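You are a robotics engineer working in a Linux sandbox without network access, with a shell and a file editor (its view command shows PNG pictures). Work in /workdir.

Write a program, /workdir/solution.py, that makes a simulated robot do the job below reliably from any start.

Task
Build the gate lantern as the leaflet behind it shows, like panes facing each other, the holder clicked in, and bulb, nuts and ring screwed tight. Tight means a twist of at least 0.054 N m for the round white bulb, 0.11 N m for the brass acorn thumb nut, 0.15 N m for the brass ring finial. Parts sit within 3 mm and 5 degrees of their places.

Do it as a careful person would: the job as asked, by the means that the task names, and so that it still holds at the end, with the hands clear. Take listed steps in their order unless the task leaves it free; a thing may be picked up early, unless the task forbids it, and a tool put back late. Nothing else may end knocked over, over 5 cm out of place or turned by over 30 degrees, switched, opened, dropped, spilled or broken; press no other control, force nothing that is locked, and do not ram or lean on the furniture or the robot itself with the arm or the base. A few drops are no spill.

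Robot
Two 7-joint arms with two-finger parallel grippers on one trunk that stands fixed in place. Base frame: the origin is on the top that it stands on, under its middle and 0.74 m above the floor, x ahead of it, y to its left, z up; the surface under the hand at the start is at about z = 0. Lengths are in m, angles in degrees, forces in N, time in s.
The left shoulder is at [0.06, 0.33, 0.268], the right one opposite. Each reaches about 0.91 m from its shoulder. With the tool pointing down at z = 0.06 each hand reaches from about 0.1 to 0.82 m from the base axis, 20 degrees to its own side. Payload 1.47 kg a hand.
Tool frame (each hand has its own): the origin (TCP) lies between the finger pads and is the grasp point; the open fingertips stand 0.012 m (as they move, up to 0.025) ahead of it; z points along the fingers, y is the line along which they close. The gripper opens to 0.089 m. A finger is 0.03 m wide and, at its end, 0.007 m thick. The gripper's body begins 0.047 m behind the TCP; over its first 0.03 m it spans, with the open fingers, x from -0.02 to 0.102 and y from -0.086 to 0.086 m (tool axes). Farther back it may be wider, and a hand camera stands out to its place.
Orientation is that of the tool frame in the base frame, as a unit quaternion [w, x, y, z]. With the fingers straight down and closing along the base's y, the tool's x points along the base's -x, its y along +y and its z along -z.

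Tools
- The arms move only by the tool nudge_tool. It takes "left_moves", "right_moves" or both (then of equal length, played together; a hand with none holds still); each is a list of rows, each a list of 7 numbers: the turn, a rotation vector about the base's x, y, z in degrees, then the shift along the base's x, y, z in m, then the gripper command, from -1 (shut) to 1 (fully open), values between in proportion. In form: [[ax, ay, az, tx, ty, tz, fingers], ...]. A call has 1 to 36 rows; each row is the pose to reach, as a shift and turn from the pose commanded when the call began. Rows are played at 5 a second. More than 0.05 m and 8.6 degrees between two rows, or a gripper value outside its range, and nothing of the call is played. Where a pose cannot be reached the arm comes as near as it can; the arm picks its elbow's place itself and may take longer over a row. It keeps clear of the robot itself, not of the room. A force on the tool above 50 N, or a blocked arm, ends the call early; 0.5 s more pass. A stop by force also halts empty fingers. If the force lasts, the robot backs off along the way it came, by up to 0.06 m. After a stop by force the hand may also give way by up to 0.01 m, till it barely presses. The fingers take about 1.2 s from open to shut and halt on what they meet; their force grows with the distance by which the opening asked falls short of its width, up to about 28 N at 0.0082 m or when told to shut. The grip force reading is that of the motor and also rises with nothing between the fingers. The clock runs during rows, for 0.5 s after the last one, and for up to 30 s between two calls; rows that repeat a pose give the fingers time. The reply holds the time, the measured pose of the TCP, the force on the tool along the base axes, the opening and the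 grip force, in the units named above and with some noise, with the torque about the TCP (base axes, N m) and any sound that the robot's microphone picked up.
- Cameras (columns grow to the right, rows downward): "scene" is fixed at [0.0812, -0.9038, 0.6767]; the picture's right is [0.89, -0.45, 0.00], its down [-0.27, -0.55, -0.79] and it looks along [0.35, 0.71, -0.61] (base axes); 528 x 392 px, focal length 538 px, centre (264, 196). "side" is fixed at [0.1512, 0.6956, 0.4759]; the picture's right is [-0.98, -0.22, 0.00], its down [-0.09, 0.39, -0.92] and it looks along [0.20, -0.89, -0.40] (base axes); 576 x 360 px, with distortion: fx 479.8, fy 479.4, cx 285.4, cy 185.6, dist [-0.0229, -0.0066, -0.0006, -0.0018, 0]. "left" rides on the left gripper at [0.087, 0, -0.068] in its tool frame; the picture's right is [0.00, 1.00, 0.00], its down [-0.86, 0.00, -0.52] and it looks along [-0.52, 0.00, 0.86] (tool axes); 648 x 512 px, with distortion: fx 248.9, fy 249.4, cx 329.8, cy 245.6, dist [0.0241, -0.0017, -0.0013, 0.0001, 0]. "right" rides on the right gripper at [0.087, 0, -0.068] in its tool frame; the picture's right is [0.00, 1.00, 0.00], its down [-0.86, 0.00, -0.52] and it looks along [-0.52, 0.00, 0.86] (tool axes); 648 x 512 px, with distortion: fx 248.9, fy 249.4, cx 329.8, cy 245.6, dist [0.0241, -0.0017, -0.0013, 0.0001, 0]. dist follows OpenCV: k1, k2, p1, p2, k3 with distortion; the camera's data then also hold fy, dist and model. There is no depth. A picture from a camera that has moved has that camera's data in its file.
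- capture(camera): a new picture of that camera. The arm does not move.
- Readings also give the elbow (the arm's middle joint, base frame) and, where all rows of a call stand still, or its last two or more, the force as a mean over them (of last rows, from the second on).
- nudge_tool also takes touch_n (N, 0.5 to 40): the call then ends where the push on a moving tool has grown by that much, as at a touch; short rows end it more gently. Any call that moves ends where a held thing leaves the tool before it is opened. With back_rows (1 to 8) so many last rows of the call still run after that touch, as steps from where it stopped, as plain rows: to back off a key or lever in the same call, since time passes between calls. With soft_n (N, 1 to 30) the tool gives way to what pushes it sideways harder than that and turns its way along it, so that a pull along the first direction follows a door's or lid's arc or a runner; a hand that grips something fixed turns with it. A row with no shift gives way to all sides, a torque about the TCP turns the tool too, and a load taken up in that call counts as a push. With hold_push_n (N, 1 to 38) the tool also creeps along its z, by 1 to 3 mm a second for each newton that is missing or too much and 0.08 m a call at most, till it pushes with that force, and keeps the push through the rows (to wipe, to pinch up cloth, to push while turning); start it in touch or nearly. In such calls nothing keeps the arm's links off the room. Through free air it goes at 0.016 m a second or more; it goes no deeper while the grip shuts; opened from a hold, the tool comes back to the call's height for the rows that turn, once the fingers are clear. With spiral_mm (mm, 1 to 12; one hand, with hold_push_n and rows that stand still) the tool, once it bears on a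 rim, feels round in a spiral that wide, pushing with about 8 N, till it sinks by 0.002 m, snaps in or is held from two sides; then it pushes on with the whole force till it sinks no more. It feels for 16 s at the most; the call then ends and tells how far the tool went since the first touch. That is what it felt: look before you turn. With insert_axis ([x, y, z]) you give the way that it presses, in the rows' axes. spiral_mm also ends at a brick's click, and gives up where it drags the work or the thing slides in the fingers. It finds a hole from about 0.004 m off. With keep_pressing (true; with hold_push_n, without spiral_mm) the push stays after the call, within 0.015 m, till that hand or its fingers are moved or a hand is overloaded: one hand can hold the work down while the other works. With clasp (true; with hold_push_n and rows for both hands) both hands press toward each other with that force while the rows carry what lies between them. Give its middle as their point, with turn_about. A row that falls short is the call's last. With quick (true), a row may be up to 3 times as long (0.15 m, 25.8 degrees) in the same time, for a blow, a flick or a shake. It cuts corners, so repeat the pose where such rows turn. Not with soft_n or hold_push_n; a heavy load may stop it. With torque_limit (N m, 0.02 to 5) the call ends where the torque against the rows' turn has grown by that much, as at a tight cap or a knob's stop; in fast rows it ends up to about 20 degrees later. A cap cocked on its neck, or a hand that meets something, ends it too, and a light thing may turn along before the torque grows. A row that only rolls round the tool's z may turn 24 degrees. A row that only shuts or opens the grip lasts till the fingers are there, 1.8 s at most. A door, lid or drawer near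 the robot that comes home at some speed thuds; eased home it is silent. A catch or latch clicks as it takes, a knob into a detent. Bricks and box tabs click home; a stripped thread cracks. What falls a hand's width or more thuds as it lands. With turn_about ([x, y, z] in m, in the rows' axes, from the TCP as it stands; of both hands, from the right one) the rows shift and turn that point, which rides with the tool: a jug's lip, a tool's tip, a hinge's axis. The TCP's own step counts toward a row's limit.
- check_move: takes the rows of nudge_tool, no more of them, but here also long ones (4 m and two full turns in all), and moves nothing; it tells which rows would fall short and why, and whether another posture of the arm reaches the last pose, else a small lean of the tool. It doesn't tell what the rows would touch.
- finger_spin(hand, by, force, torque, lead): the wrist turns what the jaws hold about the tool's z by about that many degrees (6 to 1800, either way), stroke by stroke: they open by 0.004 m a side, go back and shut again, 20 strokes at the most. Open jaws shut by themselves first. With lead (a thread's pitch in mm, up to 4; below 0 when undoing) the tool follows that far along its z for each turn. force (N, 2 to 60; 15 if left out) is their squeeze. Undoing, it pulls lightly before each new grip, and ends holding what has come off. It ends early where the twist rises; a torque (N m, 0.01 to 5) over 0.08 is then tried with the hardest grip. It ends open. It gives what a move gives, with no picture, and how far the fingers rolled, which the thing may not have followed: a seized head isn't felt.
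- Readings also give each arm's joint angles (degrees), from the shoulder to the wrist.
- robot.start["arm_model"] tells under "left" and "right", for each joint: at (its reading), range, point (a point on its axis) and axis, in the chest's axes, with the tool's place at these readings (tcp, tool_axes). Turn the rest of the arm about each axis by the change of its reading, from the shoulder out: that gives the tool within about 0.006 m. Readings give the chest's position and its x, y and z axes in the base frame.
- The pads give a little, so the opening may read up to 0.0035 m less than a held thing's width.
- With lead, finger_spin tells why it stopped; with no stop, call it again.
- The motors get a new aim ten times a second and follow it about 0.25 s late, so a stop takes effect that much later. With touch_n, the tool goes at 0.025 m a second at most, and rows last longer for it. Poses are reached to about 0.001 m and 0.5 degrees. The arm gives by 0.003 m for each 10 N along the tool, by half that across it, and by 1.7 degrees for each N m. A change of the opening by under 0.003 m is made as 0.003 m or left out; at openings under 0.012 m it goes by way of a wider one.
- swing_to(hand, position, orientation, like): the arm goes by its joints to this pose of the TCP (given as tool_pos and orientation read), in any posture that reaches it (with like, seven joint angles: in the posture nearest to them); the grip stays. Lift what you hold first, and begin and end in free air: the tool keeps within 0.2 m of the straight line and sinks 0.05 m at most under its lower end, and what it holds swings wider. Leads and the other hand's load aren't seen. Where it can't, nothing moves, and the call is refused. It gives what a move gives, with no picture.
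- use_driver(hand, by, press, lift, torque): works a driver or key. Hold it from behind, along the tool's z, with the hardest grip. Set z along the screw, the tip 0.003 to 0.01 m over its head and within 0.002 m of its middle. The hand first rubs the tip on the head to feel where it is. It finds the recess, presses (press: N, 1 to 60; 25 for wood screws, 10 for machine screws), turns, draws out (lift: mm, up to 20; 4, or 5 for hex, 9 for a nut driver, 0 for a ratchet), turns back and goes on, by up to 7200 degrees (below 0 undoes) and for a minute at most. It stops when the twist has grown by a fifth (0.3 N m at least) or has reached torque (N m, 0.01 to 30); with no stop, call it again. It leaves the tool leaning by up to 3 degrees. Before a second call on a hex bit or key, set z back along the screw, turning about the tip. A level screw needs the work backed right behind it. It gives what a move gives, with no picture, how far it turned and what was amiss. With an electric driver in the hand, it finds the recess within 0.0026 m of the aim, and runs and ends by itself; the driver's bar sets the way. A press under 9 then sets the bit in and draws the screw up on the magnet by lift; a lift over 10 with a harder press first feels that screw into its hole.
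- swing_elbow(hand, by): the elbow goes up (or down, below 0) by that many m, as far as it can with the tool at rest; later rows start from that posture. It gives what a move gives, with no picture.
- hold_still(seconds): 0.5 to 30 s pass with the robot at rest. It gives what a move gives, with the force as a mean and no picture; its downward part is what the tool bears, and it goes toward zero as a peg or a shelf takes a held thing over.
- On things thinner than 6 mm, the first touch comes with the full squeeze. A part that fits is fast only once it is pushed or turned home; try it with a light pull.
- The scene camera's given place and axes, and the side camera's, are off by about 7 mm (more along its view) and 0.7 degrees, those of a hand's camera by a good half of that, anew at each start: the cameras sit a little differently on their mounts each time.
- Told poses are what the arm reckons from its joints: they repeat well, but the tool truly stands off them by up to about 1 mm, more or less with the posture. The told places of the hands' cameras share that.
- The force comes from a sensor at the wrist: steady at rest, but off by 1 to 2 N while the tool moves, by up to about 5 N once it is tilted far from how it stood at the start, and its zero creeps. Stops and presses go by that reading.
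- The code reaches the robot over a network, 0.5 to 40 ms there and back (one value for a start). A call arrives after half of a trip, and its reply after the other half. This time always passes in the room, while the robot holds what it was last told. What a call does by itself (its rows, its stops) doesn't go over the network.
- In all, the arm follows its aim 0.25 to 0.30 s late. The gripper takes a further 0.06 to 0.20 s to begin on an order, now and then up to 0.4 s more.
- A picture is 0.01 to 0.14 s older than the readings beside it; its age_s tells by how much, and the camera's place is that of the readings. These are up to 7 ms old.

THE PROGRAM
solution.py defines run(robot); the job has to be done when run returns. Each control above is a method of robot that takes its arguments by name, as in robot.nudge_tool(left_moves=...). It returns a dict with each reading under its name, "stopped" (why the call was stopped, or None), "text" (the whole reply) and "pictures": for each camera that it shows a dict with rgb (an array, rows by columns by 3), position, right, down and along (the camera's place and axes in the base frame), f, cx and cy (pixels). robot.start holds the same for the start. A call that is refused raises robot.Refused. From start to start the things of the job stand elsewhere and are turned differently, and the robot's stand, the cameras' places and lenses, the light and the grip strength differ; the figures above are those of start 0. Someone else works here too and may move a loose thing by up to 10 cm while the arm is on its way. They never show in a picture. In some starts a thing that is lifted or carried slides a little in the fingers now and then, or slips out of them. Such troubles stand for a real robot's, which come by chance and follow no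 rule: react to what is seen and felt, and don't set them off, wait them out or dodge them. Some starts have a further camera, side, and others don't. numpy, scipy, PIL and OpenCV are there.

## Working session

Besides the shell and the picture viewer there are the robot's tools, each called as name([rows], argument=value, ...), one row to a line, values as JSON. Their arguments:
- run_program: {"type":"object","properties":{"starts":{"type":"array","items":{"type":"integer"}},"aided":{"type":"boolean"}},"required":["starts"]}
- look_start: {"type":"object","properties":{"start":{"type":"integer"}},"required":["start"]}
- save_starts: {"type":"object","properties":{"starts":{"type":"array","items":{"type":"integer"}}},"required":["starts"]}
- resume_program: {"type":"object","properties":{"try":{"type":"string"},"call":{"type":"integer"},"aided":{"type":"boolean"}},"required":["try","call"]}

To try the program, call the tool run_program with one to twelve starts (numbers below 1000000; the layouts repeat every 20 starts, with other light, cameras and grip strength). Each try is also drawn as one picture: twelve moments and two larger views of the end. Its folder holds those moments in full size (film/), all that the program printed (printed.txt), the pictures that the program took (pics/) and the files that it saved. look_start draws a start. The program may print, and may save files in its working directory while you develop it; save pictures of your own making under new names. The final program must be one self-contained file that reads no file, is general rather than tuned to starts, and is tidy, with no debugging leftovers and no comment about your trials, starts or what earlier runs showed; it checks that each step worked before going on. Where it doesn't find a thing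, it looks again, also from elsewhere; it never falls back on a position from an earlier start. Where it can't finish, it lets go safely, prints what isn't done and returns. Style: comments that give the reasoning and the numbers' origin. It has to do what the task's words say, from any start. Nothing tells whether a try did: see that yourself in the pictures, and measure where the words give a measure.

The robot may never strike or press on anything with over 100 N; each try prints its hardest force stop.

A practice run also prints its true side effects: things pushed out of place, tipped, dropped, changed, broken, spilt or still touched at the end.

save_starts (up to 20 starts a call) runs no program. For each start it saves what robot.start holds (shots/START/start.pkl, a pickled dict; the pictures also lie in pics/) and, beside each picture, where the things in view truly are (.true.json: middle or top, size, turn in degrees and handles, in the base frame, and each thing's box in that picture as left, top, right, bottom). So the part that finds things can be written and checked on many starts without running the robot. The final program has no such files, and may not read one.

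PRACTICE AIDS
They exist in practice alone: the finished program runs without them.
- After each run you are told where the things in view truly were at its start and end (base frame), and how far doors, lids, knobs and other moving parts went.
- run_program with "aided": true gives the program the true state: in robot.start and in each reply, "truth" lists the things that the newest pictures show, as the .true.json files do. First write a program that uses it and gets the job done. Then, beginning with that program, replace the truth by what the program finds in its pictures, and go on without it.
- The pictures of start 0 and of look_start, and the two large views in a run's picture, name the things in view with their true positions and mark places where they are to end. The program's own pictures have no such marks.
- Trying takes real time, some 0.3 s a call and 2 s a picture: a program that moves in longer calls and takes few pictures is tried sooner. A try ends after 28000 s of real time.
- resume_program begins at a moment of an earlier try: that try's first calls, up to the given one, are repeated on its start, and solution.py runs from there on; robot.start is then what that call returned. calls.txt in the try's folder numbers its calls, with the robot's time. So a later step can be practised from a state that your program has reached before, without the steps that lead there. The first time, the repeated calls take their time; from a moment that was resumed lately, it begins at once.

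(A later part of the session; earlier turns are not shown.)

```bash
cd /workdir; ls; ls runs | tail -5; ls runs/023_start9; wc -l src/*.py; grep -E "LADDER|TRUTH|stroke|CONFIRM|Trouble|lantern|STATE" runs/023_start9/printed.txt | head -100
```

```text
dev
pics
runs
shots
solution.py
src
start0
v
019_start9
020_start9
021_start9
022_start9
023_start9
calls.txt
film
film.png
looks.pkl
pics
printed.txt
solution.py
state_13_364.pkl
state_15_427.pkl
state_16_466.pkl
state_16_504.pkl
state_16_543.pkl
state_16_582.pkl
state_16_629.pkl
  152 src/10_geometry.py
   50 src/20_gripper.py
  202 src/30_vision.py
  121 src/35_parts.py
  148 src/40_finding.py
   75 src/45_grips.py
  129 src/50_hand.py
  104 src/60_site.py
  430 src/70_builder.py
 1411 total
STATE 13_364 at call 364
  lantern [350.22 -54.33  11.61] [ 0.    0.   -0.43] 0.77
  stroke 288 4.5 5.3 [-0.1   0.09  0.01] False
  stroke 288 4.2 4.6 [-0.04  0.1   0.02] False
  stroke 288 2.6 4.0 [-0.14  0.04  0.01] False
  stroke 288 2.5 3.3 [-0.06  0.06 -0.01] False
  stroke 288 1.9 2.7 [-0.12  0.02 -0.01] False
  stroke 288 1.6 2.1 [-0.08  0.06 -0.02] False
  stroke 288 1.1 1.4 [-0.1   0.04 -0.01] False
  stroke 204 0.3 0.8 [-0.12  0.   -0.06] True
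TRUTH [('brass acorn ', [0.303, -0.101, 0.14], 74.0), ('brass acorn ', [0.396, -0.01, 0.14], 74.0)]
LADDER 0.12 2 1.9 [-0.12  0.04 -0.09] stopped in row 3 (right hand): the torque grew by the amount asked; the commanded pose is now the measured one
TRUTH [('brass acorn ', [0.303, -0.101, 0.14], 74.0), ('brass acorn ', [0.396, -0.01, 0.14], 74.0)]
LADDER 0.16 2 23.6 [-0.06  0.04  0.12] None
TRUTH [('brass acorn ', [0.303, -0.101, 0.14], 74.0), ('brass acorn ', [0.396, -0.01, 0.14], 74.0)]
LADDER 0.16 4 25.5 [-0.08  0.02 -0.06] stopped in row 7 (right hand): the torque grew by the amount asked; the commanded pose is now the measured one
TRUTH [('brass acorn ', [0.303, -0.101, 0.14], 74.0), ('brass acorn ', [0.396, -0.01, 0.14], 74.0)]
LADDER 0.2 4 48.1 [-0.11  0.03  0.11] None
TRUTH [('brass acorn ', [0.303, -0.101, 0.14], 74.0), ('brass acorn ', [0.396, -0.01, 0.14], 74.0)]
LADDER 0.25 4 47.8 [-0.11  0.02  0.1 ] None
TRUTH [('brass acorn ', [0.303, -0.101, 0.14], 74.0), ('brass acorn ', [0.396, -0.01, 0.14], 74.0)]
LADDER 0.32 4 48.0 [-0.07  0.    0.1 ] None
TRUTH [('brass acorn ', [0.303, -0.101, 0.14], 74.0), ('brass acorn ', [0.396, -0.01, 0.14], 74.0), ('brass acorn ', [0.395, -0.102, 0.14], 53.0)]
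  lantern [349.74 -55.03  11.54] [-0.01 -0.02 -0.52] 0.75
  CONFIRM nut [0.3 0.1 0.1] 0.0 0.55
STATE 15_427 at call 427
  lantern [349.41 -54.72  12.09] [ 0.    0.01 -0.72] 0.61
  stroke 288 3.7 4.6 [-0.08  0.03  0.01] False
  stroke 288 3.5 3.9 [-0.1  -0.04 -0.01] False
  stroke 288 3.1 3.3 [-0.08 -0.01 -0.01] False
  stroke 288 2.4 2.6 [-0.13  0.03 -0.01] False
  stroke 288 1.5 2.0 [-0.09  0.01 -0.02] False
  stroke 288 1.3 1.4 [-0.11 -0.02  0.01] False
  stroke 288 0.6 0.7 [-0.08 -0.02 -0.01] False
  stroke 181 0.2 0.1 [-0.12  0.01 -0.05] True
  lantern [349.45 -54.72  11.63] [ 0.03 -0.02 -0.76] 0.67
  CONFIRM nut [-0.3 -0.2  0.1] 0.0 0.6
STATE 16_466 at call 466
  lantern [349.33 -54.93  11.68] [-0.02 -0.   -0.72] 0.68
Trouble: the roof does not go home.
STATE 16_504 at call 504
  lantern [349.12 -55.23  11.65] [-0.02 -0.01 -0.64] 0.68
Trouble: the roof does not go home.
STATE 16_543 at call 543
  lantern [349.62 -55.48  11.68] [-0.02 -0.01 -0.68] 0.69
Trouble: the roof does not go home.
STATE 16_582 at call 582
  lantern [349.47 -55.    11.7 ] [-0.02 -0.02 -0.63] 0.68
Trouble: the roof does not go home.
STATE 16_629 at call 629
  lantern [349.08 -55.16  11.58] [-0.01 -0.02 -0.63] 0.71
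Trouble: the roof found no way in.
    raise Trouble('five attempts at one step failed')
<run_path>.Trouble: five attempts at one step failed
```

```bash
cd /workdir; cat src/10_geometry.py src/20_gripper.py src/30_vision.py
```

```text
import copy
import itertools
from functools import cached_property, lru_cache

import cv2
import numpy as np
from scipy import ndimage
from scipy.optimize import least_squares
from scipy.spatial import cKDTree
from scipy.spatial.transform import Rotation

MM = 0.001
X, Y, Z = np.eye(3)


# ---------------------------------------------------------------- poses

def turn(axis, degrees):
    return Rotation.from_rotvec(np.asarray(axis, float) * degrees, degrees=True).as_matrix()


def pose(p=(0, 0, 0), R=np.eye(3)):
    T = np.eye(4)
    T[:3, :3], T[:3, 3] = R, p
    return T


def inv(T):
    return pose(-T[:3, :3].T @ T[:3, 3], T[:3, :3].T)


def apply(T, points):
    return np.asarray(points, float) @ T[:3, :3].T + T[:3, 3]


def shifted(T, d):
    return pose(T[:3, 3] + d, T[:3, :3])


def raised(T, height):
    return shifted(T, Z * height)


def backed(T, distance):
    """A tool's pose drawn back along its own z."""
    return shifted(T, -T[:3, 2] * distance)


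def unit(v):
    v = np.asarray(v, float)
    return v / np.maximum(np.linalg.norm(v, axis=-1, keepdims=True), 1e-12)


def rotvec(R):
    return Rotation.from_matrix(R).as_rotvec(degrees=True)


def apart(A, B):
    """The angle between two poses."""
    return float(np.linalg.norm(rotvec(A[:3, :3] @ B[:3, :3].T)))


def wrap(angle, period=360):
    return (angle + period / 2) % period - period / 2


def heading(v):
    return float(np.degrees(np.arctan2(v[1], v[0])))


def angle_between(a, b):
    return float(np.degrees(np.arccos(np.clip(unit(a) @ unit(b), -1, 1))))


def swing(a, b):
    """The smallest rotation that takes direction a to direction b."""
    return turn(unit(np.cross(a, b)), angle_between(a, b))


# ---------------------------------------------------------------- shapes

class Mesh:
    """Edges (two ends and the two faces' normals) and triangles of a solid."""

    def __init__(self, ends, normals, tris, tri_normals):
        self.ends, self.normals, self.tris, self.tri_normals = ends, normals, tris, tri_normals
        # Faces that meet at over 23 degrees show a line even where both are in view.
        self.crease = (normals[:, 0] * normals[:, 1]).sum(1) < np.cos(np.radians(23))

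    def __add__(self, other):
        return Mesh(*(np.concatenate(pair) for pair in zip(self.arrays(), other.arrays())))

    def arrays(self):
        return self.ends, self.normals, self.tris, self.tri_normals

    def at(self, T):
        R = T[:3, :3]
        return Mesh(apply(T, self.ends), self.normals @ R.T, apply(T, self.tris), self.tri_normals @ R.T)

    def skin(self, spacing=2.5 * MM):
        """Points all over the faces, one in each cube of that size."""
        clouds = []
        for tri in self.tris:
            n = int(np.linalg.norm(tri - tri[[1, 2, 0]], axis=1).max() / spacing) + 1
            u, v = np.triu_indices(n + 1)
            clouds.append(np.c_[u, v - u, n - v] / n @ tri)
        points = np.concatenate([self.tris.reshape(-1, 3)] + clouds)
        return points[np.unique((points / spacing).round(), axis=0, return_index=True)[1]]


def loft(rings):
    """A skin over closed rings of points (mm), anticlockwise, listed from below round the outside."""
    p = np.asarray(rings, float) * MM
    q = np.roll(p, -1, axis=1)
    normal = unit(np.cross(q[1:] - p[:-1], p[1:] - q[:-1]))
    for band in normal:
        if np.all(np.abs(band[:, 2]) > 0.9999):     # a flat cap, also over a grooved outline
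            band[:] = Z * np.sign(band[:, 2].sum())
    ends = np.concatenate([np.stack([p[1:-1], q[1:-1]], 2), np.stack([q[:-1], q[1:]], 2)]).reshape(-1, 2, 3)
    sides = np.concatenate([np.stack([normal[:-1], normal[1:]], 2),
                            np.stack([normal, np.roll(normal, -1, axis=1)], 2)]).reshape(-1, 2, 3)
    tris = np.concatenate([np.stack([p[:-1], q[:-1], q[1:]], 2), np.stack([p[:-1], q[1:], p[1:]], 2)]).reshape(-1, 3, 3)
    real = np.linalg.norm(ends[:, 0] - ends[:, 1], axis=1) > 1e-7
    solid = np.linalg.norm(np.cross(tris[:, 1] - tris[:, 0], tris[:, 2] - tris[:, 0]), axis=1) > 1e-12
    return Mesh(ends[real], sides[real], tris[solid], np.tile(normal.reshape(-1, 3), (2, 1))[solid])


def lathe(profile, sides=32):
    """A solid from its (radius, height) outline in mm; with few sides the radius is that of the flats."""
    a = (np.arange(sides) + 0.5) * 2 * np.pi / sides
    k = 1 / np.cos(np.pi / sides) if sides <= 8 else 1 / np.cos(np.pi / sides) ** 0.5
    return loft([np.c_[k * r * np.cos(a), k * r * np.sin(a), np.full(sides, z)] for r, z in profile])


def prism(outline, z0, z1):
    o = np.asarray(outline, float)
    mid = o * 0 + o.mean(0)
    return loft([np.c_[xy, np.full(len(o), z)] for xy, z in ((mid, z0), (o, z0), (o, z1), (mid, z1))])


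def box(x0, x1, y0, y1, z0, z1):
    return prism([(x0, y0), (x1, y0), (x1, y1), (x0, y1)], z0, z1)


def bore(radius, z):
    """The mouth of a hole in a level face."""
    return lathe([(radius + 0.01, z), (radius, z), (radius, z - 0.01)], 20)


def fourfold(mesh):
    copies = [mesh.at(pose(R=turn(Z, a))) for a in (0, 90, 180, 270)]
    return sum(copies[1:], copies[0])


# ---------------------------------------------------------------- the gripper's shape

WIDEST = 88.8 * MM
CAMERA_SEAT = pose([0.087, 0, -0.068], np.array([[0, 1, 0], [-0.8549, 0, -0.5188], [-0.5188, 0, 0.8549]]).T)


def fingertip(opening):
    """How far the fingertips stand ahead of the TCP: 12 mm when open, up to 25 mm on their 55 mm links."""
    return -0.030 + np.sqrt(0.055 ** 2 - (0.0355 - (WIDEST - opening) / 2) ** 2)


def gripper_boxes(opening):
    """Boxes (mm, tool frame) round pads, finger backs, knuckles, body and camera, measured on side views."""
    y, t = opening / MM / 2, fingertip(opening) / MM
    finger = [(-15, 15, y, y + 7, t - 42, t), (-9, 9, y, y + 13, t - 42, t - 9),
              (-16, 16, y + 1, y + 28, t - 56, t - 42), (-16, 16, y + 1, y + 49, t - 95, t - 56)]
    mirrored = [(x0, x1, -y1, -y0, z0, z1) for x0, x1, y0, y1, z0, z1 in finger]
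    return finger + mirrored + [(-22, 22, -53, 53, -80, -47), (-38, 38, -53, 53, -190, -80),
                                (-56, -33, -14, 14, -120, -83), (70, 108, -12, 12, -102, -58)]


def gripper_mesh(opening):
    boxes = [box(*b) for b in gripper_boxes(opening)]
    return sum(boxes[1:], boxes[0])


@lru_cache(maxsize=32)
def gripper_points(opening):
    """Points on the gripper's boxes, about 5 mm apart."""
    clouds = []
    for b in gripper_boxes(opening):
        axes = [np.linspace(lo, hi, int((hi - lo) / 5) + 2) for lo, hi in zip(b[::2], b[1::2])]
        grid = np.stack(np.meshgrid(*axes, indexing='ij'), -1)
        skin = np.ones(grid.shape[:3], bool)
        skin[1:-1, 1:-1, 1:-1] = False
        clouds.append(grid[skin])
    return np.concatenate(clouds) * MM


def down(facing):
    """The tool pointing straight down, its camera on the side that this heading names."""
    return turn(Z, facing) @ np.diag([1.0, -1.0, -1.0])


def lean_and_facing(R):
    """A tool's orientation as down(facing) followed by a lean (rotation vector)."""
    lean = swing(-Z, R[:, 2])
    return rotvec(lean), heading(lean.T @ R[:, 0])


# ---------------------------------------------------------------- pictures

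def ramp(value, start, end):
    return np.clip((value - start) / (end - start), 0, 1)


def sample(image, uv):
    """Values of an image at pixel positions of any shape; zero outside."""
    flat = np.asarray(uv, np.float32).reshape(-1, 2)
    padded = np.resize(flat, (len(flat) // 1024 + 1, 1024, 2))      # OpenCV takes no long single row
    values = cv2.remap(image, padded, None, cv2.INTER_LINEAR).reshape(-1, *image.shape[2:])
    return values[:len(flat)].reshape(*np.shape(uv)[:-1], *image.shape[2:])


class View:
    """A hand camera's picture, with the camera's pose: the told one times the error of its mount."""

    def __init__(self, picture, mount, opening):
        axes = np.array([picture['right'], picture['down'], picture['along']], float).T
        self.told = pose(picture['position'], Rotation.from_matrix(axes).as_matrix())
        self.tool = self.told @ inv(CAMERA_SEAT)
        self.focal = np.array([picture['f'], picture.get('fy', picture['f'])], float)
        self.centre = np.array([picture['cx'], picture['cy']], float) - 0.5     # told from the first pixel's corner
        self.dist = np.asarray(picture.get('dist', np.zeros(5)), float)
        self.smooth = cv2.GaussianBlur(np.asarray(picture['rgb'], np.float32), (0, 0), 0.6)
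        self.opening, self.wood = opening, None
        self.remount(mount)

    def remount(self, mount):
        self.T = self.told @ mount
        self.free = self.beside_gripper(margin=9 if np.array_equal(mount, np.eye(4)) else 2)

    @property
    def eye(self):
        return self.T[:3, 3]

    def beside_gripper(self, margin):
        """The pixels that the own fingers and the gripper's body (the lowest sixth) leave free."""
        covered = np.zeros(self.smooth.shape[:2], np.uint8)
        for b in gripper_boxes(self.opening)[:8]:
            corners = np.array(list(itertools.product(b[:2], b[2:4], b[4:]))) * MM
            cv2.fillConvexPoly(covered, cv2.convexHull(self.project(apply(self.tool, corners)).round().astype(int)), 1)
        covered[len(covered) * 5 // 6:] = 1
        return cv2.dilate(covered, np.ones((2 * margin + 1,) * 2)) == 0

    def project(self, points):
        """Pixel columns and rows; points behind the camera or far aside land outside the picture."""
        c = apply(inv(self.T), points)
        depth = np.maximum(c[..., 2], 1e-6)
        x, y = np.clip(c[..., 0] / depth, -2, 2), np.clip(c[..., 1] / depth, -2, 2)
        k1, k2, p1, p2, k3 = self.dist
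        r2 = x * x + y * y
        k = 1 + r2 * (k1 + r2 * (k2 + r2 * k3))
        bent = np.stack([x * k + 2 * p1 * x * y + p2 * (r2 + 2 * x * x),
                         y * k + p1 * (r2 + 2 * y * y) + 2 * p2 * x * y], -1)
        return bent * self.focal + self.centre

    def inside(self, uv):
        return np.all((uv > 3) & (uv < np.array(self.free.shape[::-1]) - 4), axis=-1)

    def sees(self, points):
        uv = self.project(points)
        return self.inside(uv) & (sample(self.free.view(np.uint8), uv) > 0)

    def hidden(self, points, mesh, slack=0.7 * MM):
        """Which points lie behind a face of the mesh."""
        towards = ((self.eye - mesh.tris[:, 0]) * mesh.tri_normals).sum(1) > 0
        tris = (mesh.tris[towards] - self.eye).astype(np.float32)
        ray = (points - self.eye).astype(np.float32)
        if not len(tris) or not len(ray):
            return np.zeros(len(ray), bool)
        # The ray's weights on the three corners: all positive inside, summing to over 1 behind.
        duals = np.cross(tris[:, [1, 2, 0]], tris[:, [2, 0, 1]])
        volume = (duals[:, 0] * tris[:, 0]).sum(1)
        duals /= np.where(np.abs(volume) < 1e-14, 1e-14, volume)[:, None, None]
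        a, b, c = (ray @ duals[:, i].T for i in range(3))
        limit = 1 + slack / np.linalg.norm(ray, axis=1, keepdims=True)
        return ((a > 0) & (b > 0) & (c > 0) & (a + b + c > limit)).any(1)

    def outline(self, mesh, blockers=(), held=False, spacing=2.5):
        """Points on the mesh's visible lines, some pixels apart, the lines' directions and, on its rim, the way out.
        A held thing may lie in front of the fingers, so there these count as one more blocker."""
        a, b = mesh.ends[:, 0], mesh.ends[:, 1]
        facing = np.einsum('ijk,ik->ij', mesh.normals, self.eye - (a + b) / 2) > 0
        drawn = np.flatnonzero((facing[:, 0] != facing[:, 1]) | (facing[:, 0] & mesh.crease))
        length = np.minimum(np.linalg.norm(self.project(a[drawn]) - self.project(b[drawn]), axis=1), 600) / spacing
        ends = np.cumsum(length)
        marks = np.arange(0.5, ends[-1], 1.0) if len(ends) else np.zeros(0)
        k = np.searchsorted(ends, marks)
        edge, t = drawn[k], 1 - (ends[k] - marks) / length[k]
        points = a[edge] + t[:, None] * (b - a)[edge]
        keep = self.inside(self.project(points)) if held else self.sees(points)
        for solid in (mesh, *blockers, *([gripper_mesh(self.opening).at(self.tool)] if held else [])):
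            keep[keep] = ~self.hidden(points[keep], solid)
        edge = edge[keep]
        return points[keep], unit(b - a)[edge], mesh.normals[edge].sum(1) * (facing[edge, :1] != facing[edge, 1:])

    def across(self, points, directions):
        """Pixels of the points, their lines' normals in the picture, and the pixels gained per metre of shift."""
        uv = self.project(points)
        normal = unit(self.project(points + 1e-4 * directions) - uv)[:, ::-1] * [1, -1]
        return uv, normal, np.stack([(self.project(points + 1e-4 * e) - uv) / 1e-4 for e in (X, Y, Z)], 1)

    def edges_near(self, uv, normal, reach):
        """For each point the offset (pixels along its normal) and strength of the best colour step within reach."""
        s = np.arange(-reach - 1.5, reach + 1.51, 0.5)
        line = uv[:, None] + s[None, :, None] * normal[:, None]
        tangent = (normal[:, ::-1] * [1, -1])[:, None]
        profile = sum(cv2.remap(self.smooth, (line + k * tangent).astype(np.float32), None, cv2.INTER_CUBIC,
                                borderMode=cv2.BORDER_REPLICATE) for k in (-1, 0, 1)) / 3
        step = np.linalg.norm(profile[:, 2:] - profile[:, :-2], axis=2)
        before, here, after = step[:, :-2], step[:, 1:-1], step[:, 2:]
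        s = s[2:-2]
        merit = np.where((here >= before) & (here > after), np.sqrt(here) * np.exp(-0.7 * (s / reach) ** 2), 0)
        i = (np.arange(len(uv)), merit.argmax(1))
        bend = np.minimum(before[i] - 2 * here[i] + after[i], -1e-6)
        offset = s[i[1]] + np.clip(0.25 * (before[i] - after[i]) / bend, -0.25, 0.25)
        return offset, np.where(merit[i] > 0, here[i], 0)

    @cached_property
    def grain(self):
        """The way that lines run at each pixel, as the cosine and sine of twice their normal's angle; short
        where the contrast is low. Clutter averages out to nothing in it."""
        gx, gy = (cv2.Sobel(self.smooth, cv2.CV_32F, *d) / 8 for d in ((1, 0), (0, 1)))
        xx, yy, xy = (cv2.GaussianBlur(product.sum(2), (0, 0), 0.8) for product in (gx * gx, gy * gy, gx * gy))
        return np.dstack([xx - yy, 2 * xy]) / (xx + yy + 7.0 ** 2)[..., None]

    def agreement(self, uv, normal):
        twice = np.stack([normal[:, 0] ** 2 - normal[:, 1] ** 2, 2 * normal[:, 0] * normal[:, 1]], 1)
        return (sample(self.grain, uv) * twice).sum(-1)

    def colour(self, name):
        """How well each pixel fits a material. The tints are logarithms of ratios to the board's wood, which
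        takes out the light and the camera's cast; the limits lie between the materials' measured clusters."""
        red, light, blue = np.moveaxis(np.log(self.smooth / self.wood + 0.03), 2, 0)
        red, blue = red - light, blue - light
        grey = ramp(blue, 0.05, 0.13) * ramp(red + blue, -0.05, 0.02)
        return {'grey': lambda: grey * ramp(light, -0.4, -0.1),
                'white': lambda: grey * ramp(light, -0.1, 0.25),
                'black': lambda: np.maximum(grey * ramp(light, 0, -0.3), ramp(light, -0.8, -1.2) * ramp(red, 0.1, 0)),
                'copper': lambda: ramp(red, 0.12, 0.25) * ramp(blue + 1.3 * red, -0.05, 0.1),
                'brown': lambda: ramp(red, 0.03, 0.09) * ramp(red, 0.3, 0.2) * ramp(blue, -0.3, -0.2),
                'amber': lambda: ramp(blue, -0.1, -0.3) * ramp(blue + 1.3 * red, 0.05, -0.1) * ramp(red, 0, 0.1),
                'brass': lambda: ramp(blue, -0.06, -0.25) * ramp(blue + 1.3 * red, 0, -0.15) * ramp(red, -0.2, -0.1),
                'wood': lambda: ramp(np.hypot(red, blue), 0.12, 0.06),
                'vivid': lambda: ramp(np.maximum(np.abs(red), blue), 0.4, 0.55)}[name]().astype(np.float32)


# ---------------------------------------------------------------- fitting a shape to pictures

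def moved(T, step, pivot):
    """T after a step (mm and degrees, along the pivot's axes) about the pivot."""
    return pivot @ pose(step[:3] * MM, turn(step[3:], 1)) @ inv(pivot) @ T


def fit(mesh, T, views, pivot, spread, blockers=(), held_in=None, reaches=(4, 3, 2, 1.5, 1.5)):
    """The pose near T at which the mesh's lines lie on the pictures' edges.
    spread tells how far off T may be, in mm and degrees along the pivot's axes. Blur makes things look some
    0.4 pixels larger or smaller all round; that is a seventh unknown, or it would be taken for nearness."""
    total, prior = np.zeros(7), np.r_[spread, 0.4] ** -2.0
    for reach in reaches:
        A, b = np.diag(prior), -prior * total
        for view in views:
            points, directions, outward = view.outline(mesh.at(T), blockers, view is held_in)
            if len(points) < 5:
                continue
            uv, normal, rate = view.across(points, directions)
            rate = np.einsum('nij,nj->ni', rate, normal)
            grows = np.sign((rate * outward).sum(1))
            offset, strength = view.edges_near(uv + total[6] * grows[:, None] * normal, normal, reach)
            rate = rate @ pivot[:3, :3]
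            J = np.c_[rate * MM, np.radians(np.cross(apply(inv(pivot), points), rate)), grows]
            # Faint and far-off edges count for little. Points on lines that run alike share their errors, so
            # that any number of them tell no more than ten would: a short edge holds its own against a long one.
            trust = ramp(strength, 3, 28) ** 2
            alike = (np.abs(normal @ normal.T) > 0.97) @ trust
            weight = trust / (1 + (2.5 * offset / reach) ** 2) ** 2 / (1 + alike / 10) / 0.35 ** 2
            A += J.T @ (J * weight[:, None])
            b += J.T @ (weight * offset)
        step = np.linalg.solve(A, b)
        T, total = moved(T, step[:6], pivot), total + step
    return T


def likeness(mesh, T, views, shifts=np.zeros((1, 3)), blockers=(), held_in=None):
    """How well the mesh's lines run along the pictures' own, from 0 (clutter) to 1, for each shift of T."""
    total, count = np.zeros(len(shifts)), 0
    for view in views:
        points, directions, _ = view.outline(mesh.at(T), blockers, view is held_in)
        if len(points):
            uv, normal, rate = view.across(points, directions)
            total += view.agreement(uv + np.einsum('si,nij->snj', shifts, rate), normal).sum(1)
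            count += len(points)
    return total / max(count, 25)


def patch(half, step):
    """Level shifts on a square grid."""
    s = np.arange(-half, half + step / 2, step)
    return np.array([(x, y, 0) for x in s for y in s]) * MM
```

```bash
cd /workdir; cat src/35_parts.py src/40_finding.py
```

```text
# ---------------------------------------------------------------- the kit
# Sizes in mm, from outlines fitted to close pictures. A part's origin is the middle of its foot, z its way up.

BOARD = 12 * MM         # the parts lie on a board this thick, on the top that the robot stands on
ROD = 46                # the four rods stand this far from the middle along both axes
DECK = 18               # the base's upper face
ROD_TOP = 128


def circle(radius, z, n=12):
    a = np.arange(n) * 2 * np.pi / n
    return np.c_[radius * np.cos(a), radius * np.sin(a), np.full(n, z)]


def square(half, z):
    return np.array([turn(Z, a) @ (half, s * half, z) for a in (0, 90, 180, 270) for s in (-1, -0.5, 0, 0.5)])


def octagon(half, z):
    """The roof's outline: the sides that run along its spigot are the longer ones."""
    return np.array([turn(Z, a) @ (half, s * 0.477 * half, z) for a in (0, 90, 180, 270) for s in (-1, 1)])


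def arc(r, z, radius, degrees):
    return [(r + radius * np.cos(a), z + radius * np.sin(a)) for a in np.radians(degrees)]


class Kind:
    """A sort of thing. spots are points on or in it that show its colour; period is the turn about z after which
    it looks the same (0 if round); rests are the ways it can lie: (tilt about its y, height of its support)."""

    def __init__(self, name, mesh, colour, spots, period=0, rests=((0, 0),)):
        self.name, self.mesh, self.colour, self.period, self.rests = name, mesh, colour, period, rests
        self.spots = np.concatenate(spots) * MM
        self.skin = mesh.skin()
        self.height = self.skin[:, 2].max()
        self.middle = Z * self.height / 2
        self.radius = np.linalg.norm(self.skin[:, :2], axis=1).max()

    def joined(self, other, T):
        both = copy.copy(self)
        both.mesh, both.skin = self.mesh + other.mesh.at(T), np.concatenate([self.skin, apply(T, other.skin)])
        return both

    def yaws_to_try(self, upright):
        """Turns round a first guess, in steps that move the farthest corner by about 2 mm."""
        if upright and not self.period:
            return (0,)
        step = np.degrees(2 * MM / (self.radius if upright else max(self.radius, self.height / 2)))
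        if upright and self in (POST, ROOF):        # their patches of colour tell nothing of their turn
            return np.arange(-45, 45, step)
        return step * (np.arange(-5, 5) if self.radius < 15 * MM else np.arange(-3, 4))

    def resting(self, tilt, support, yaw=0.0, xy=(0, 0)):
        R = turn(Z, yaw) @ turn(Y, tilt)
        return pose([*(xy - (R @ self.middle)[:2]), BOARD + support * MM - (self.skin @ R[2]).min()], R)


def post_outline():
    side = np.array([(9, -9), (9, -2.1), (5.6, -2.1), (5.6, 2.1), (9, 2.1)])
    return np.concatenate([side @ turn(Z, a)[:2, :2].T for a in (0, 90, 180, 270)])


CORNER = pose([ROD * MM, ROD * MM, 0])
LOOP = pose([0, 0, 27.3 * MM], turn(Y, 90))       # the finial's loop stands in its y-z plane

BASE = Kind('base', lathe([(0, 0), (65.5, 0), (65.5, 9), (59.5, 9), (59.5, DECK), (0, DECK)], 4)
            + fourfold(lathe([(2.4, DECK), (2.4, ROD_TOP - 1), (1.7, ROD_TOP), (0, ROD_TOP)], 16).at(CORNER))
            + lathe([(4.3, DECK), (4.3, 31), (3.5, 32), (0, 32)], 16),
            'black', [square(57, 18), square(28, 18), square(14, 18)], 90)
HOLDER = Kind('lamp holder', lathe([(0, 14), (6, 14), (6, 0), (13, 0), (13, 44.5), (7.2, 44.5), (7.2, 28), (0, 28)]),
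              'white', [circle(10, 44), circle(9, 30, 6), circle(9, 15, 6), circle(9, 2, 6)], rests=((0, 0), (90, 0)))
REFLECTOR = Kind('reflector', lathe([(13.5, 30), (27.3, 0), (29.3, 0), (17, 30), (17, 40), (13.5, 40), (13.5, 30)]),
                 'grey', [circle(15.2, 40, 20)])
BULB = Kind('bulb', lathe([(0, 0), (3, 0), (6.5, 3), (6.5, 15), (8.5, 20.4), (12.9, 32.4)]
                          + arc(0, 53.5, 20.5, range(-30, 91, 15))),
            'white', [circle(16, 54), circle(8, 38, 6), circle(8, 68, 6)], rests=((0, 0), (73, 0)))
STAND = Kind('bulb stand', lathe([(7.5, 0), (17.8, 0), (17.8, 15), (7.5, 15), (7.5, 0)]), 'brown', [circle(13, 15)])
POST = Kind('post', prism(post_outline(), 0, 95) + bore(2.8, 95),
            'black', [circle(7, z, 4) for z in (15, 40, 65, 90)], 90)
PANE_SPOTS = [[(x, 0, z) for x in range(-36, 37, 9) for z in (45, 70, 87)]]
AMBER = Kind('amber pane', box(-39.5, 39.5, -1.5, 1.5, 0, 88), 'amber', PANE_SPOTS, 180)
OPAL = Kind('opal pane', AMBER.mesh, 'white', PANE_SPOTS, 180)
FRAME = Kind('top frame', lathe([(34, 3), (34, 0), (59, 0), (59, 6), (34, 6), (34, 3)], 4)
             + fourfold(bore(3.55, 6).at(CORNER)),
             'black', [square(56, 6), square(37, 6)], 90, rests=((0, 16), (0, 0)))
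NUT = Kind('nut', lathe([(0, 0), (8.4, 0), (8.4, 10.5), (7.9, 12.5), (6.7, 14.3), (4.8, 15.8), (2.5, 16.7), (0, 17)], 24),
           'brass', [circle(6, 3, 6), circle(6, 11, 6)])
ROOF = Kind('roof', lathe([(28.3, 9), (28.3, 0), (31, 0), (33, 2.5), (33, 9)], 4)      # the spigot for the frame's opening
            + loft([octagon(0, 9), octagon(49.7, 9), octagon(49.7, 12.7), octagon(14.8, 36.3), octagon(0, 36.3)])
            + lathe([(12.9, 36.3), (12.9, 51.8), (0, 51.8)], 24) + lathe([(2.45, 51.8), (2.45, 67.8), (1.8, 68.8), (0, 68.8)], 16),
            'copper', [circle(46, 13, 16), circle(28, 25), circle(9, 45, 6)], 90)
DISC = Kind('rain disc', lathe([(3, 5), (3, 0), (24, 0), (24, 7), (3, 10), (3, 5)]),
            'black', [circle(21, 7, 16), circle(11, 7, 8)], rests=((0, 10), (0, 0)))
RING = Kind('ring finial', lathe([(0, 8), (2.6, 8), (2.6, 1.5), (4.2, 0), (12.9, 0), (12.9, 11), (0, 11)], 24)
            + lathe(arc(14.1, 0, 3.25, np.arange(0, 383, 22.5)), 28).at(LOOP),
            'brass', [circle(10, 5, 8), apply(LOOP, circle(15, 0, 14) * MM) / MM], 180,
            rests=((0, 0), (105, 0), (105, -12), (130, -12), (150, -12)))


class Thing:
    def __init__(self, kind, T, merit=1.0):
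        self.kind, self.T, self.merit = kind, T, merit

    @property
    def mesh(self):
        return self.kind.mesh.at(self.T)

    @property
    def skin(self):
        return apply(self.T, self.kind.skin)

    @property
    def middle(self):
        return apply(self.T, self.kind.middle)

    @property
    def upright(self):
        return angle_between(self.T[:3, 2], Z) < 12


# ---------------------------------------------------------------- finding things

LIKE = 0.33     # outlines that fit reach a likeness of 0.45 to 0.8, chance matches seldom 0.3


def best_views(views, thing, n=5):
    """The nearest views that show most of the thing."""
    points = thing.skin[::25]
    showing = [view for view in views if view.sees(points).mean() > 0.6]
    return sorted(showing, key=lambda view: np.linalg.norm(view.eye - thing.middle))[:n]


def refine(thing, views, search=4, yaws=(0,), blockers=()):
    """Slide and turn the thing on its support to where it looks best, then fit its pose."""
    kind, shifts = thing.kind, patch(search, 1)
    turned = [moved(thing.T, np.array([0, 0, 0, 0, 0, yaw]), pose(thing.middle)) for yaw in yaws]
    scores = np.array([likeness(kind.mesh, T, views, shifts, blockers) for T in turned])
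    i, j = np.unravel_index(scores.argmax(), scores.shape)
    T = shifted(turned[i], shifts[j])
    # What stands is level and at its support's height; what lies may lean on an edge.
    if thing.upright:
        spread = (4, 4, 0.05, 0.01, 0.01, 6 if kind.period else 0.01)
    else:
        spread = (4, 4, 3, 10, 10, 10) if kind is RING else (4, 4, 0.3, 0.3, 0.3, 10)
    reaches = (4, 3, 2, 1.5) if thing.upright else (5, 4, 3, 3, 2, 2, 1.5)
    T = fit(kind.mesh, T, views, pose(apply(T, kind.middle)), spread, blockers, reaches=reaches)
    return Thing(kind, T, likeness(kind.mesh, T, views, blockers=blockers)[0])


class Survey:
    """Views of the work top, and for each place and height the share of them in which it has a given colour."""
    CELL = 2 * MM

    def __init__(self, views, corner=(0.1, -0.65), size=(0.55, 1.15)):
        self.views, self.corner = views, np.array(corner)
        self.grid = np.stack(np.meshgrid(*(np.arange(0, s, self.CELL) for s in size), indexing='ij'), -1) + corner
        self.layers, self.colours, self.votes = {}, {}, {}

    def layer(self, z):
        """Where each view shows the grid at this height, and its say there: near views count most."""
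        if z not in self.layers:
            coarse = np.dstack([self.grid[::4, ::4], np.full(self.grid[::4, ::4].shape[:2], z * MM)])
            self.layers[z] = [np.dstack([view.project(coarse), np.exp(-(np.linalg.norm(coarse - view.eye, axis=2)
                                                                        / 0.25) ** 2)]).astype(np.float32)
                              for view in self.views]
        spread_out = np.array([[4, 0, 0], [0, 4, 0]], float)
        return [cv2.warpAffine(layer, spread_out, self.grid.shape[1::-1]) for layer in self.layers[z]]

    def vote(self, colour, z):
        z = 3 * round(z / MM / 3)
        if colour not in self.colours:
            self.colours[colour] = [np.dstack([view.colour(colour) * view.free, view.free]) for view in self.views]
        if (colour, z) not in self.votes:
            both = sum(cv2.remap(image, layer[..., :2], None, cv2.INTER_LINEAR) * layer[..., 2:]
                       for image, layer in zip(self.colours[colour], self.layer(z)))
            self.votes[colour, z] = both[..., 0] / (both[..., 1] + 0.03)
        return self.votes[colour, z]

    def footprint(self, things):
        taken = np.zeros(self.grid.shape[:2], np.uint8)
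        for thing in things:
            cells = ((thing.skin[:, 1::-1] - self.corner[::-1]) / self.CELL).round().astype(np.int32)
            cv2.fillConvexPoly(taken, cv2.convexHull(cells), 1)
        return taken > 0

    def board(self):
        """The board's outline: the least rectangle round the wood's largest patch, with what stands on it."""
        wood = ndimage.binary_opening(self.vote('wood', BOARD) > 0.5, iterations=2)
        labels = ndimage.label(ndimage.binary_closing(wood, iterations=4))[0]
        largest = labels == np.bincount(labels[labels > 0]).argmax()
        centre, size, yaw = cv2.minAreaRect((self.grid[largest] / MM).astype(np.float32))
        if abs(wrap(yaw, 180)) > 45:
            size, yaw = size[::-1], yaw + 90
        return pose([*np.array(centre) * MM, BOARD], turn(Z, wrap(yaw, 180))), np.array(size) * MM / 2

    def guesses(self, kind, barred, n):
        """For each way of resting, the places and turns at which most of the kind's spots have its colour."""
        for tilt, support in kind.rests:
            period = 360 if tilt else kind.period
            yaws = np.arange(0, period, min(np.degrees(6 * MM / kind.radius), 15)) if period else [0]
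            scores = []
            for yaw in yaws:
                score = np.zeros(barred.shape, np.float32)
                for spot in apply(kind.resting(tilt, support, yaw), kind.spots):
                    score += np.roll(self.vote(kind.colour, spot[2]) * ~barred,
                                     -(spot[:2] / self.CELL).round().astype(int), (0, 1))
                scores.append(score / len(kind.spots))
            best, which = np.max(scores, 0) * ~barred, np.argmax(scores, 0)
            peaks = np.argwhere((best == ndimage.maximum_filter(best, 9)) & (best > max(0.15, 0.35 * best.max())))
            for cell in sorted(map(tuple, peaks), key=lambda c: -best[c])[:n]:
                yield Thing(kind, kind.resting(tilt, support, yaws[which[cell]], self.grid[cell]), best[cell])

    def find(self, kind, count=1, others=(), barred=False):
        """The best matches by colour and outline that overlap neither each other nor the other things."""
        guesses = list(self.guesses(kind, self.footprint(others) | barred, count + 7))
        rough = [likeness(kind.mesh, guess.T, best_views(self.views, guess, 3), patch(6, 1.5)).max() for guess in guesses]
        matches = []
        for i in np.argsort([-(0.2 + look) * guess.merit for look, guess in zip(rough, guesses)])[:count + 4]:
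            views = best_views(self.views, guesses[i])
            match = refine(guesses[i], views, 7, kind.yaws_to_try(guesses[i].upright))
            match.merit *= ramp(guesses[i].merit, -0.3, 0.6)
            matches.append(match)
        found = []
        for match in sorted(matches, key=lambda m: -m.merit):
            if all(np.linalg.norm((match.middle - other.middle)[:2]) > 15 * MM for other in found):
                found.append(match)
        self.matches = matches
        return [match for match in found[:count] if match.merit > LIKE]


def mouth(view, T):
    """The radius of the dark opening in the face at the origin of T, from the mean light on circles round it."""
    radii = np.arange(4, 11, 0.25)
    light = np.array([sample(view.smooth, view.project(apply(T, circle(r, 0, 36) * MM))).mean() for r in radii])
    return radii[-1] - 0.25 * np.clip((light - light[0]) / max(light[-1] - light[0], 1), 0, 1).sum()


def wood_colour(views):
    """The commonest colour of the work area in front of the robot, which the board covers."""
    area = patch(120, 8) * [1, 2, 1] + [0.35, -0.05, BOARD]
    return np.median(np.concatenate([sample(view.smooth, view.project(area[view.sees(area)])) for view in views]), 0)


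def calibrate(views, base):
    """The camera mount's error, from views of the base with the wrist turned different ways: only the true
    mount puts the base in one and the same place, level and on the board, in all of them."""
    marks = np.array([(x, y, z) for x in (-ROD, ROD) for y in (-ROD, ROD) for z in (DECK, ROD_TOP)]) * MM
    seen = []
    for view in views:
        # The mount is off by up to 12 mm, most of all along the line of sight.
        shifts = patch(12, 1.5)
        starts = [shifted(base.T, unit(base.middle - view.eye) * depth * MM) for depth in range(-12, 13, 3)]
        scores = [likeness(BASE.mesh, T, [view], shifts) for T in starts]
        fits = [fit(BASE.mesh, shifted(starts[i], shifts[scores[i].argmax()]), [view], pose(base.middle), (3, 3, 3, 1, 1, 1))
                for i in np.argsort(-np.max(scores, 1))[:3]]
        T = max(fits, key=lambda T: likeness(BASE.mesh, T, [view])[0])
        seen.append(apply(inv(view.T) @ T, marks))

    def misfit(x):
        mount = moved(np.eye(4), x[:6], np.eye(4))
        places = apply(moved(base.T, np.array([x[6], x[7], 0, 0, 0, x[8]]), base.T), marks)
        errors = [apply(view.told @ mount, points) - places for view, points in zip(views, seen)]
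        return np.r_[np.ravel(errors) / MM, x[:3] / 5, x[3:6] / 0.5]      # mounts are off by some 4 mm and 0.4 degrees

    x = least_squares(misfit, np.zeros(9), loss='soft_l1').x
    return moved(np.eye(4), x[:6], np.eye(4)), np.abs(misfit(x)[:-6]).mean()
```

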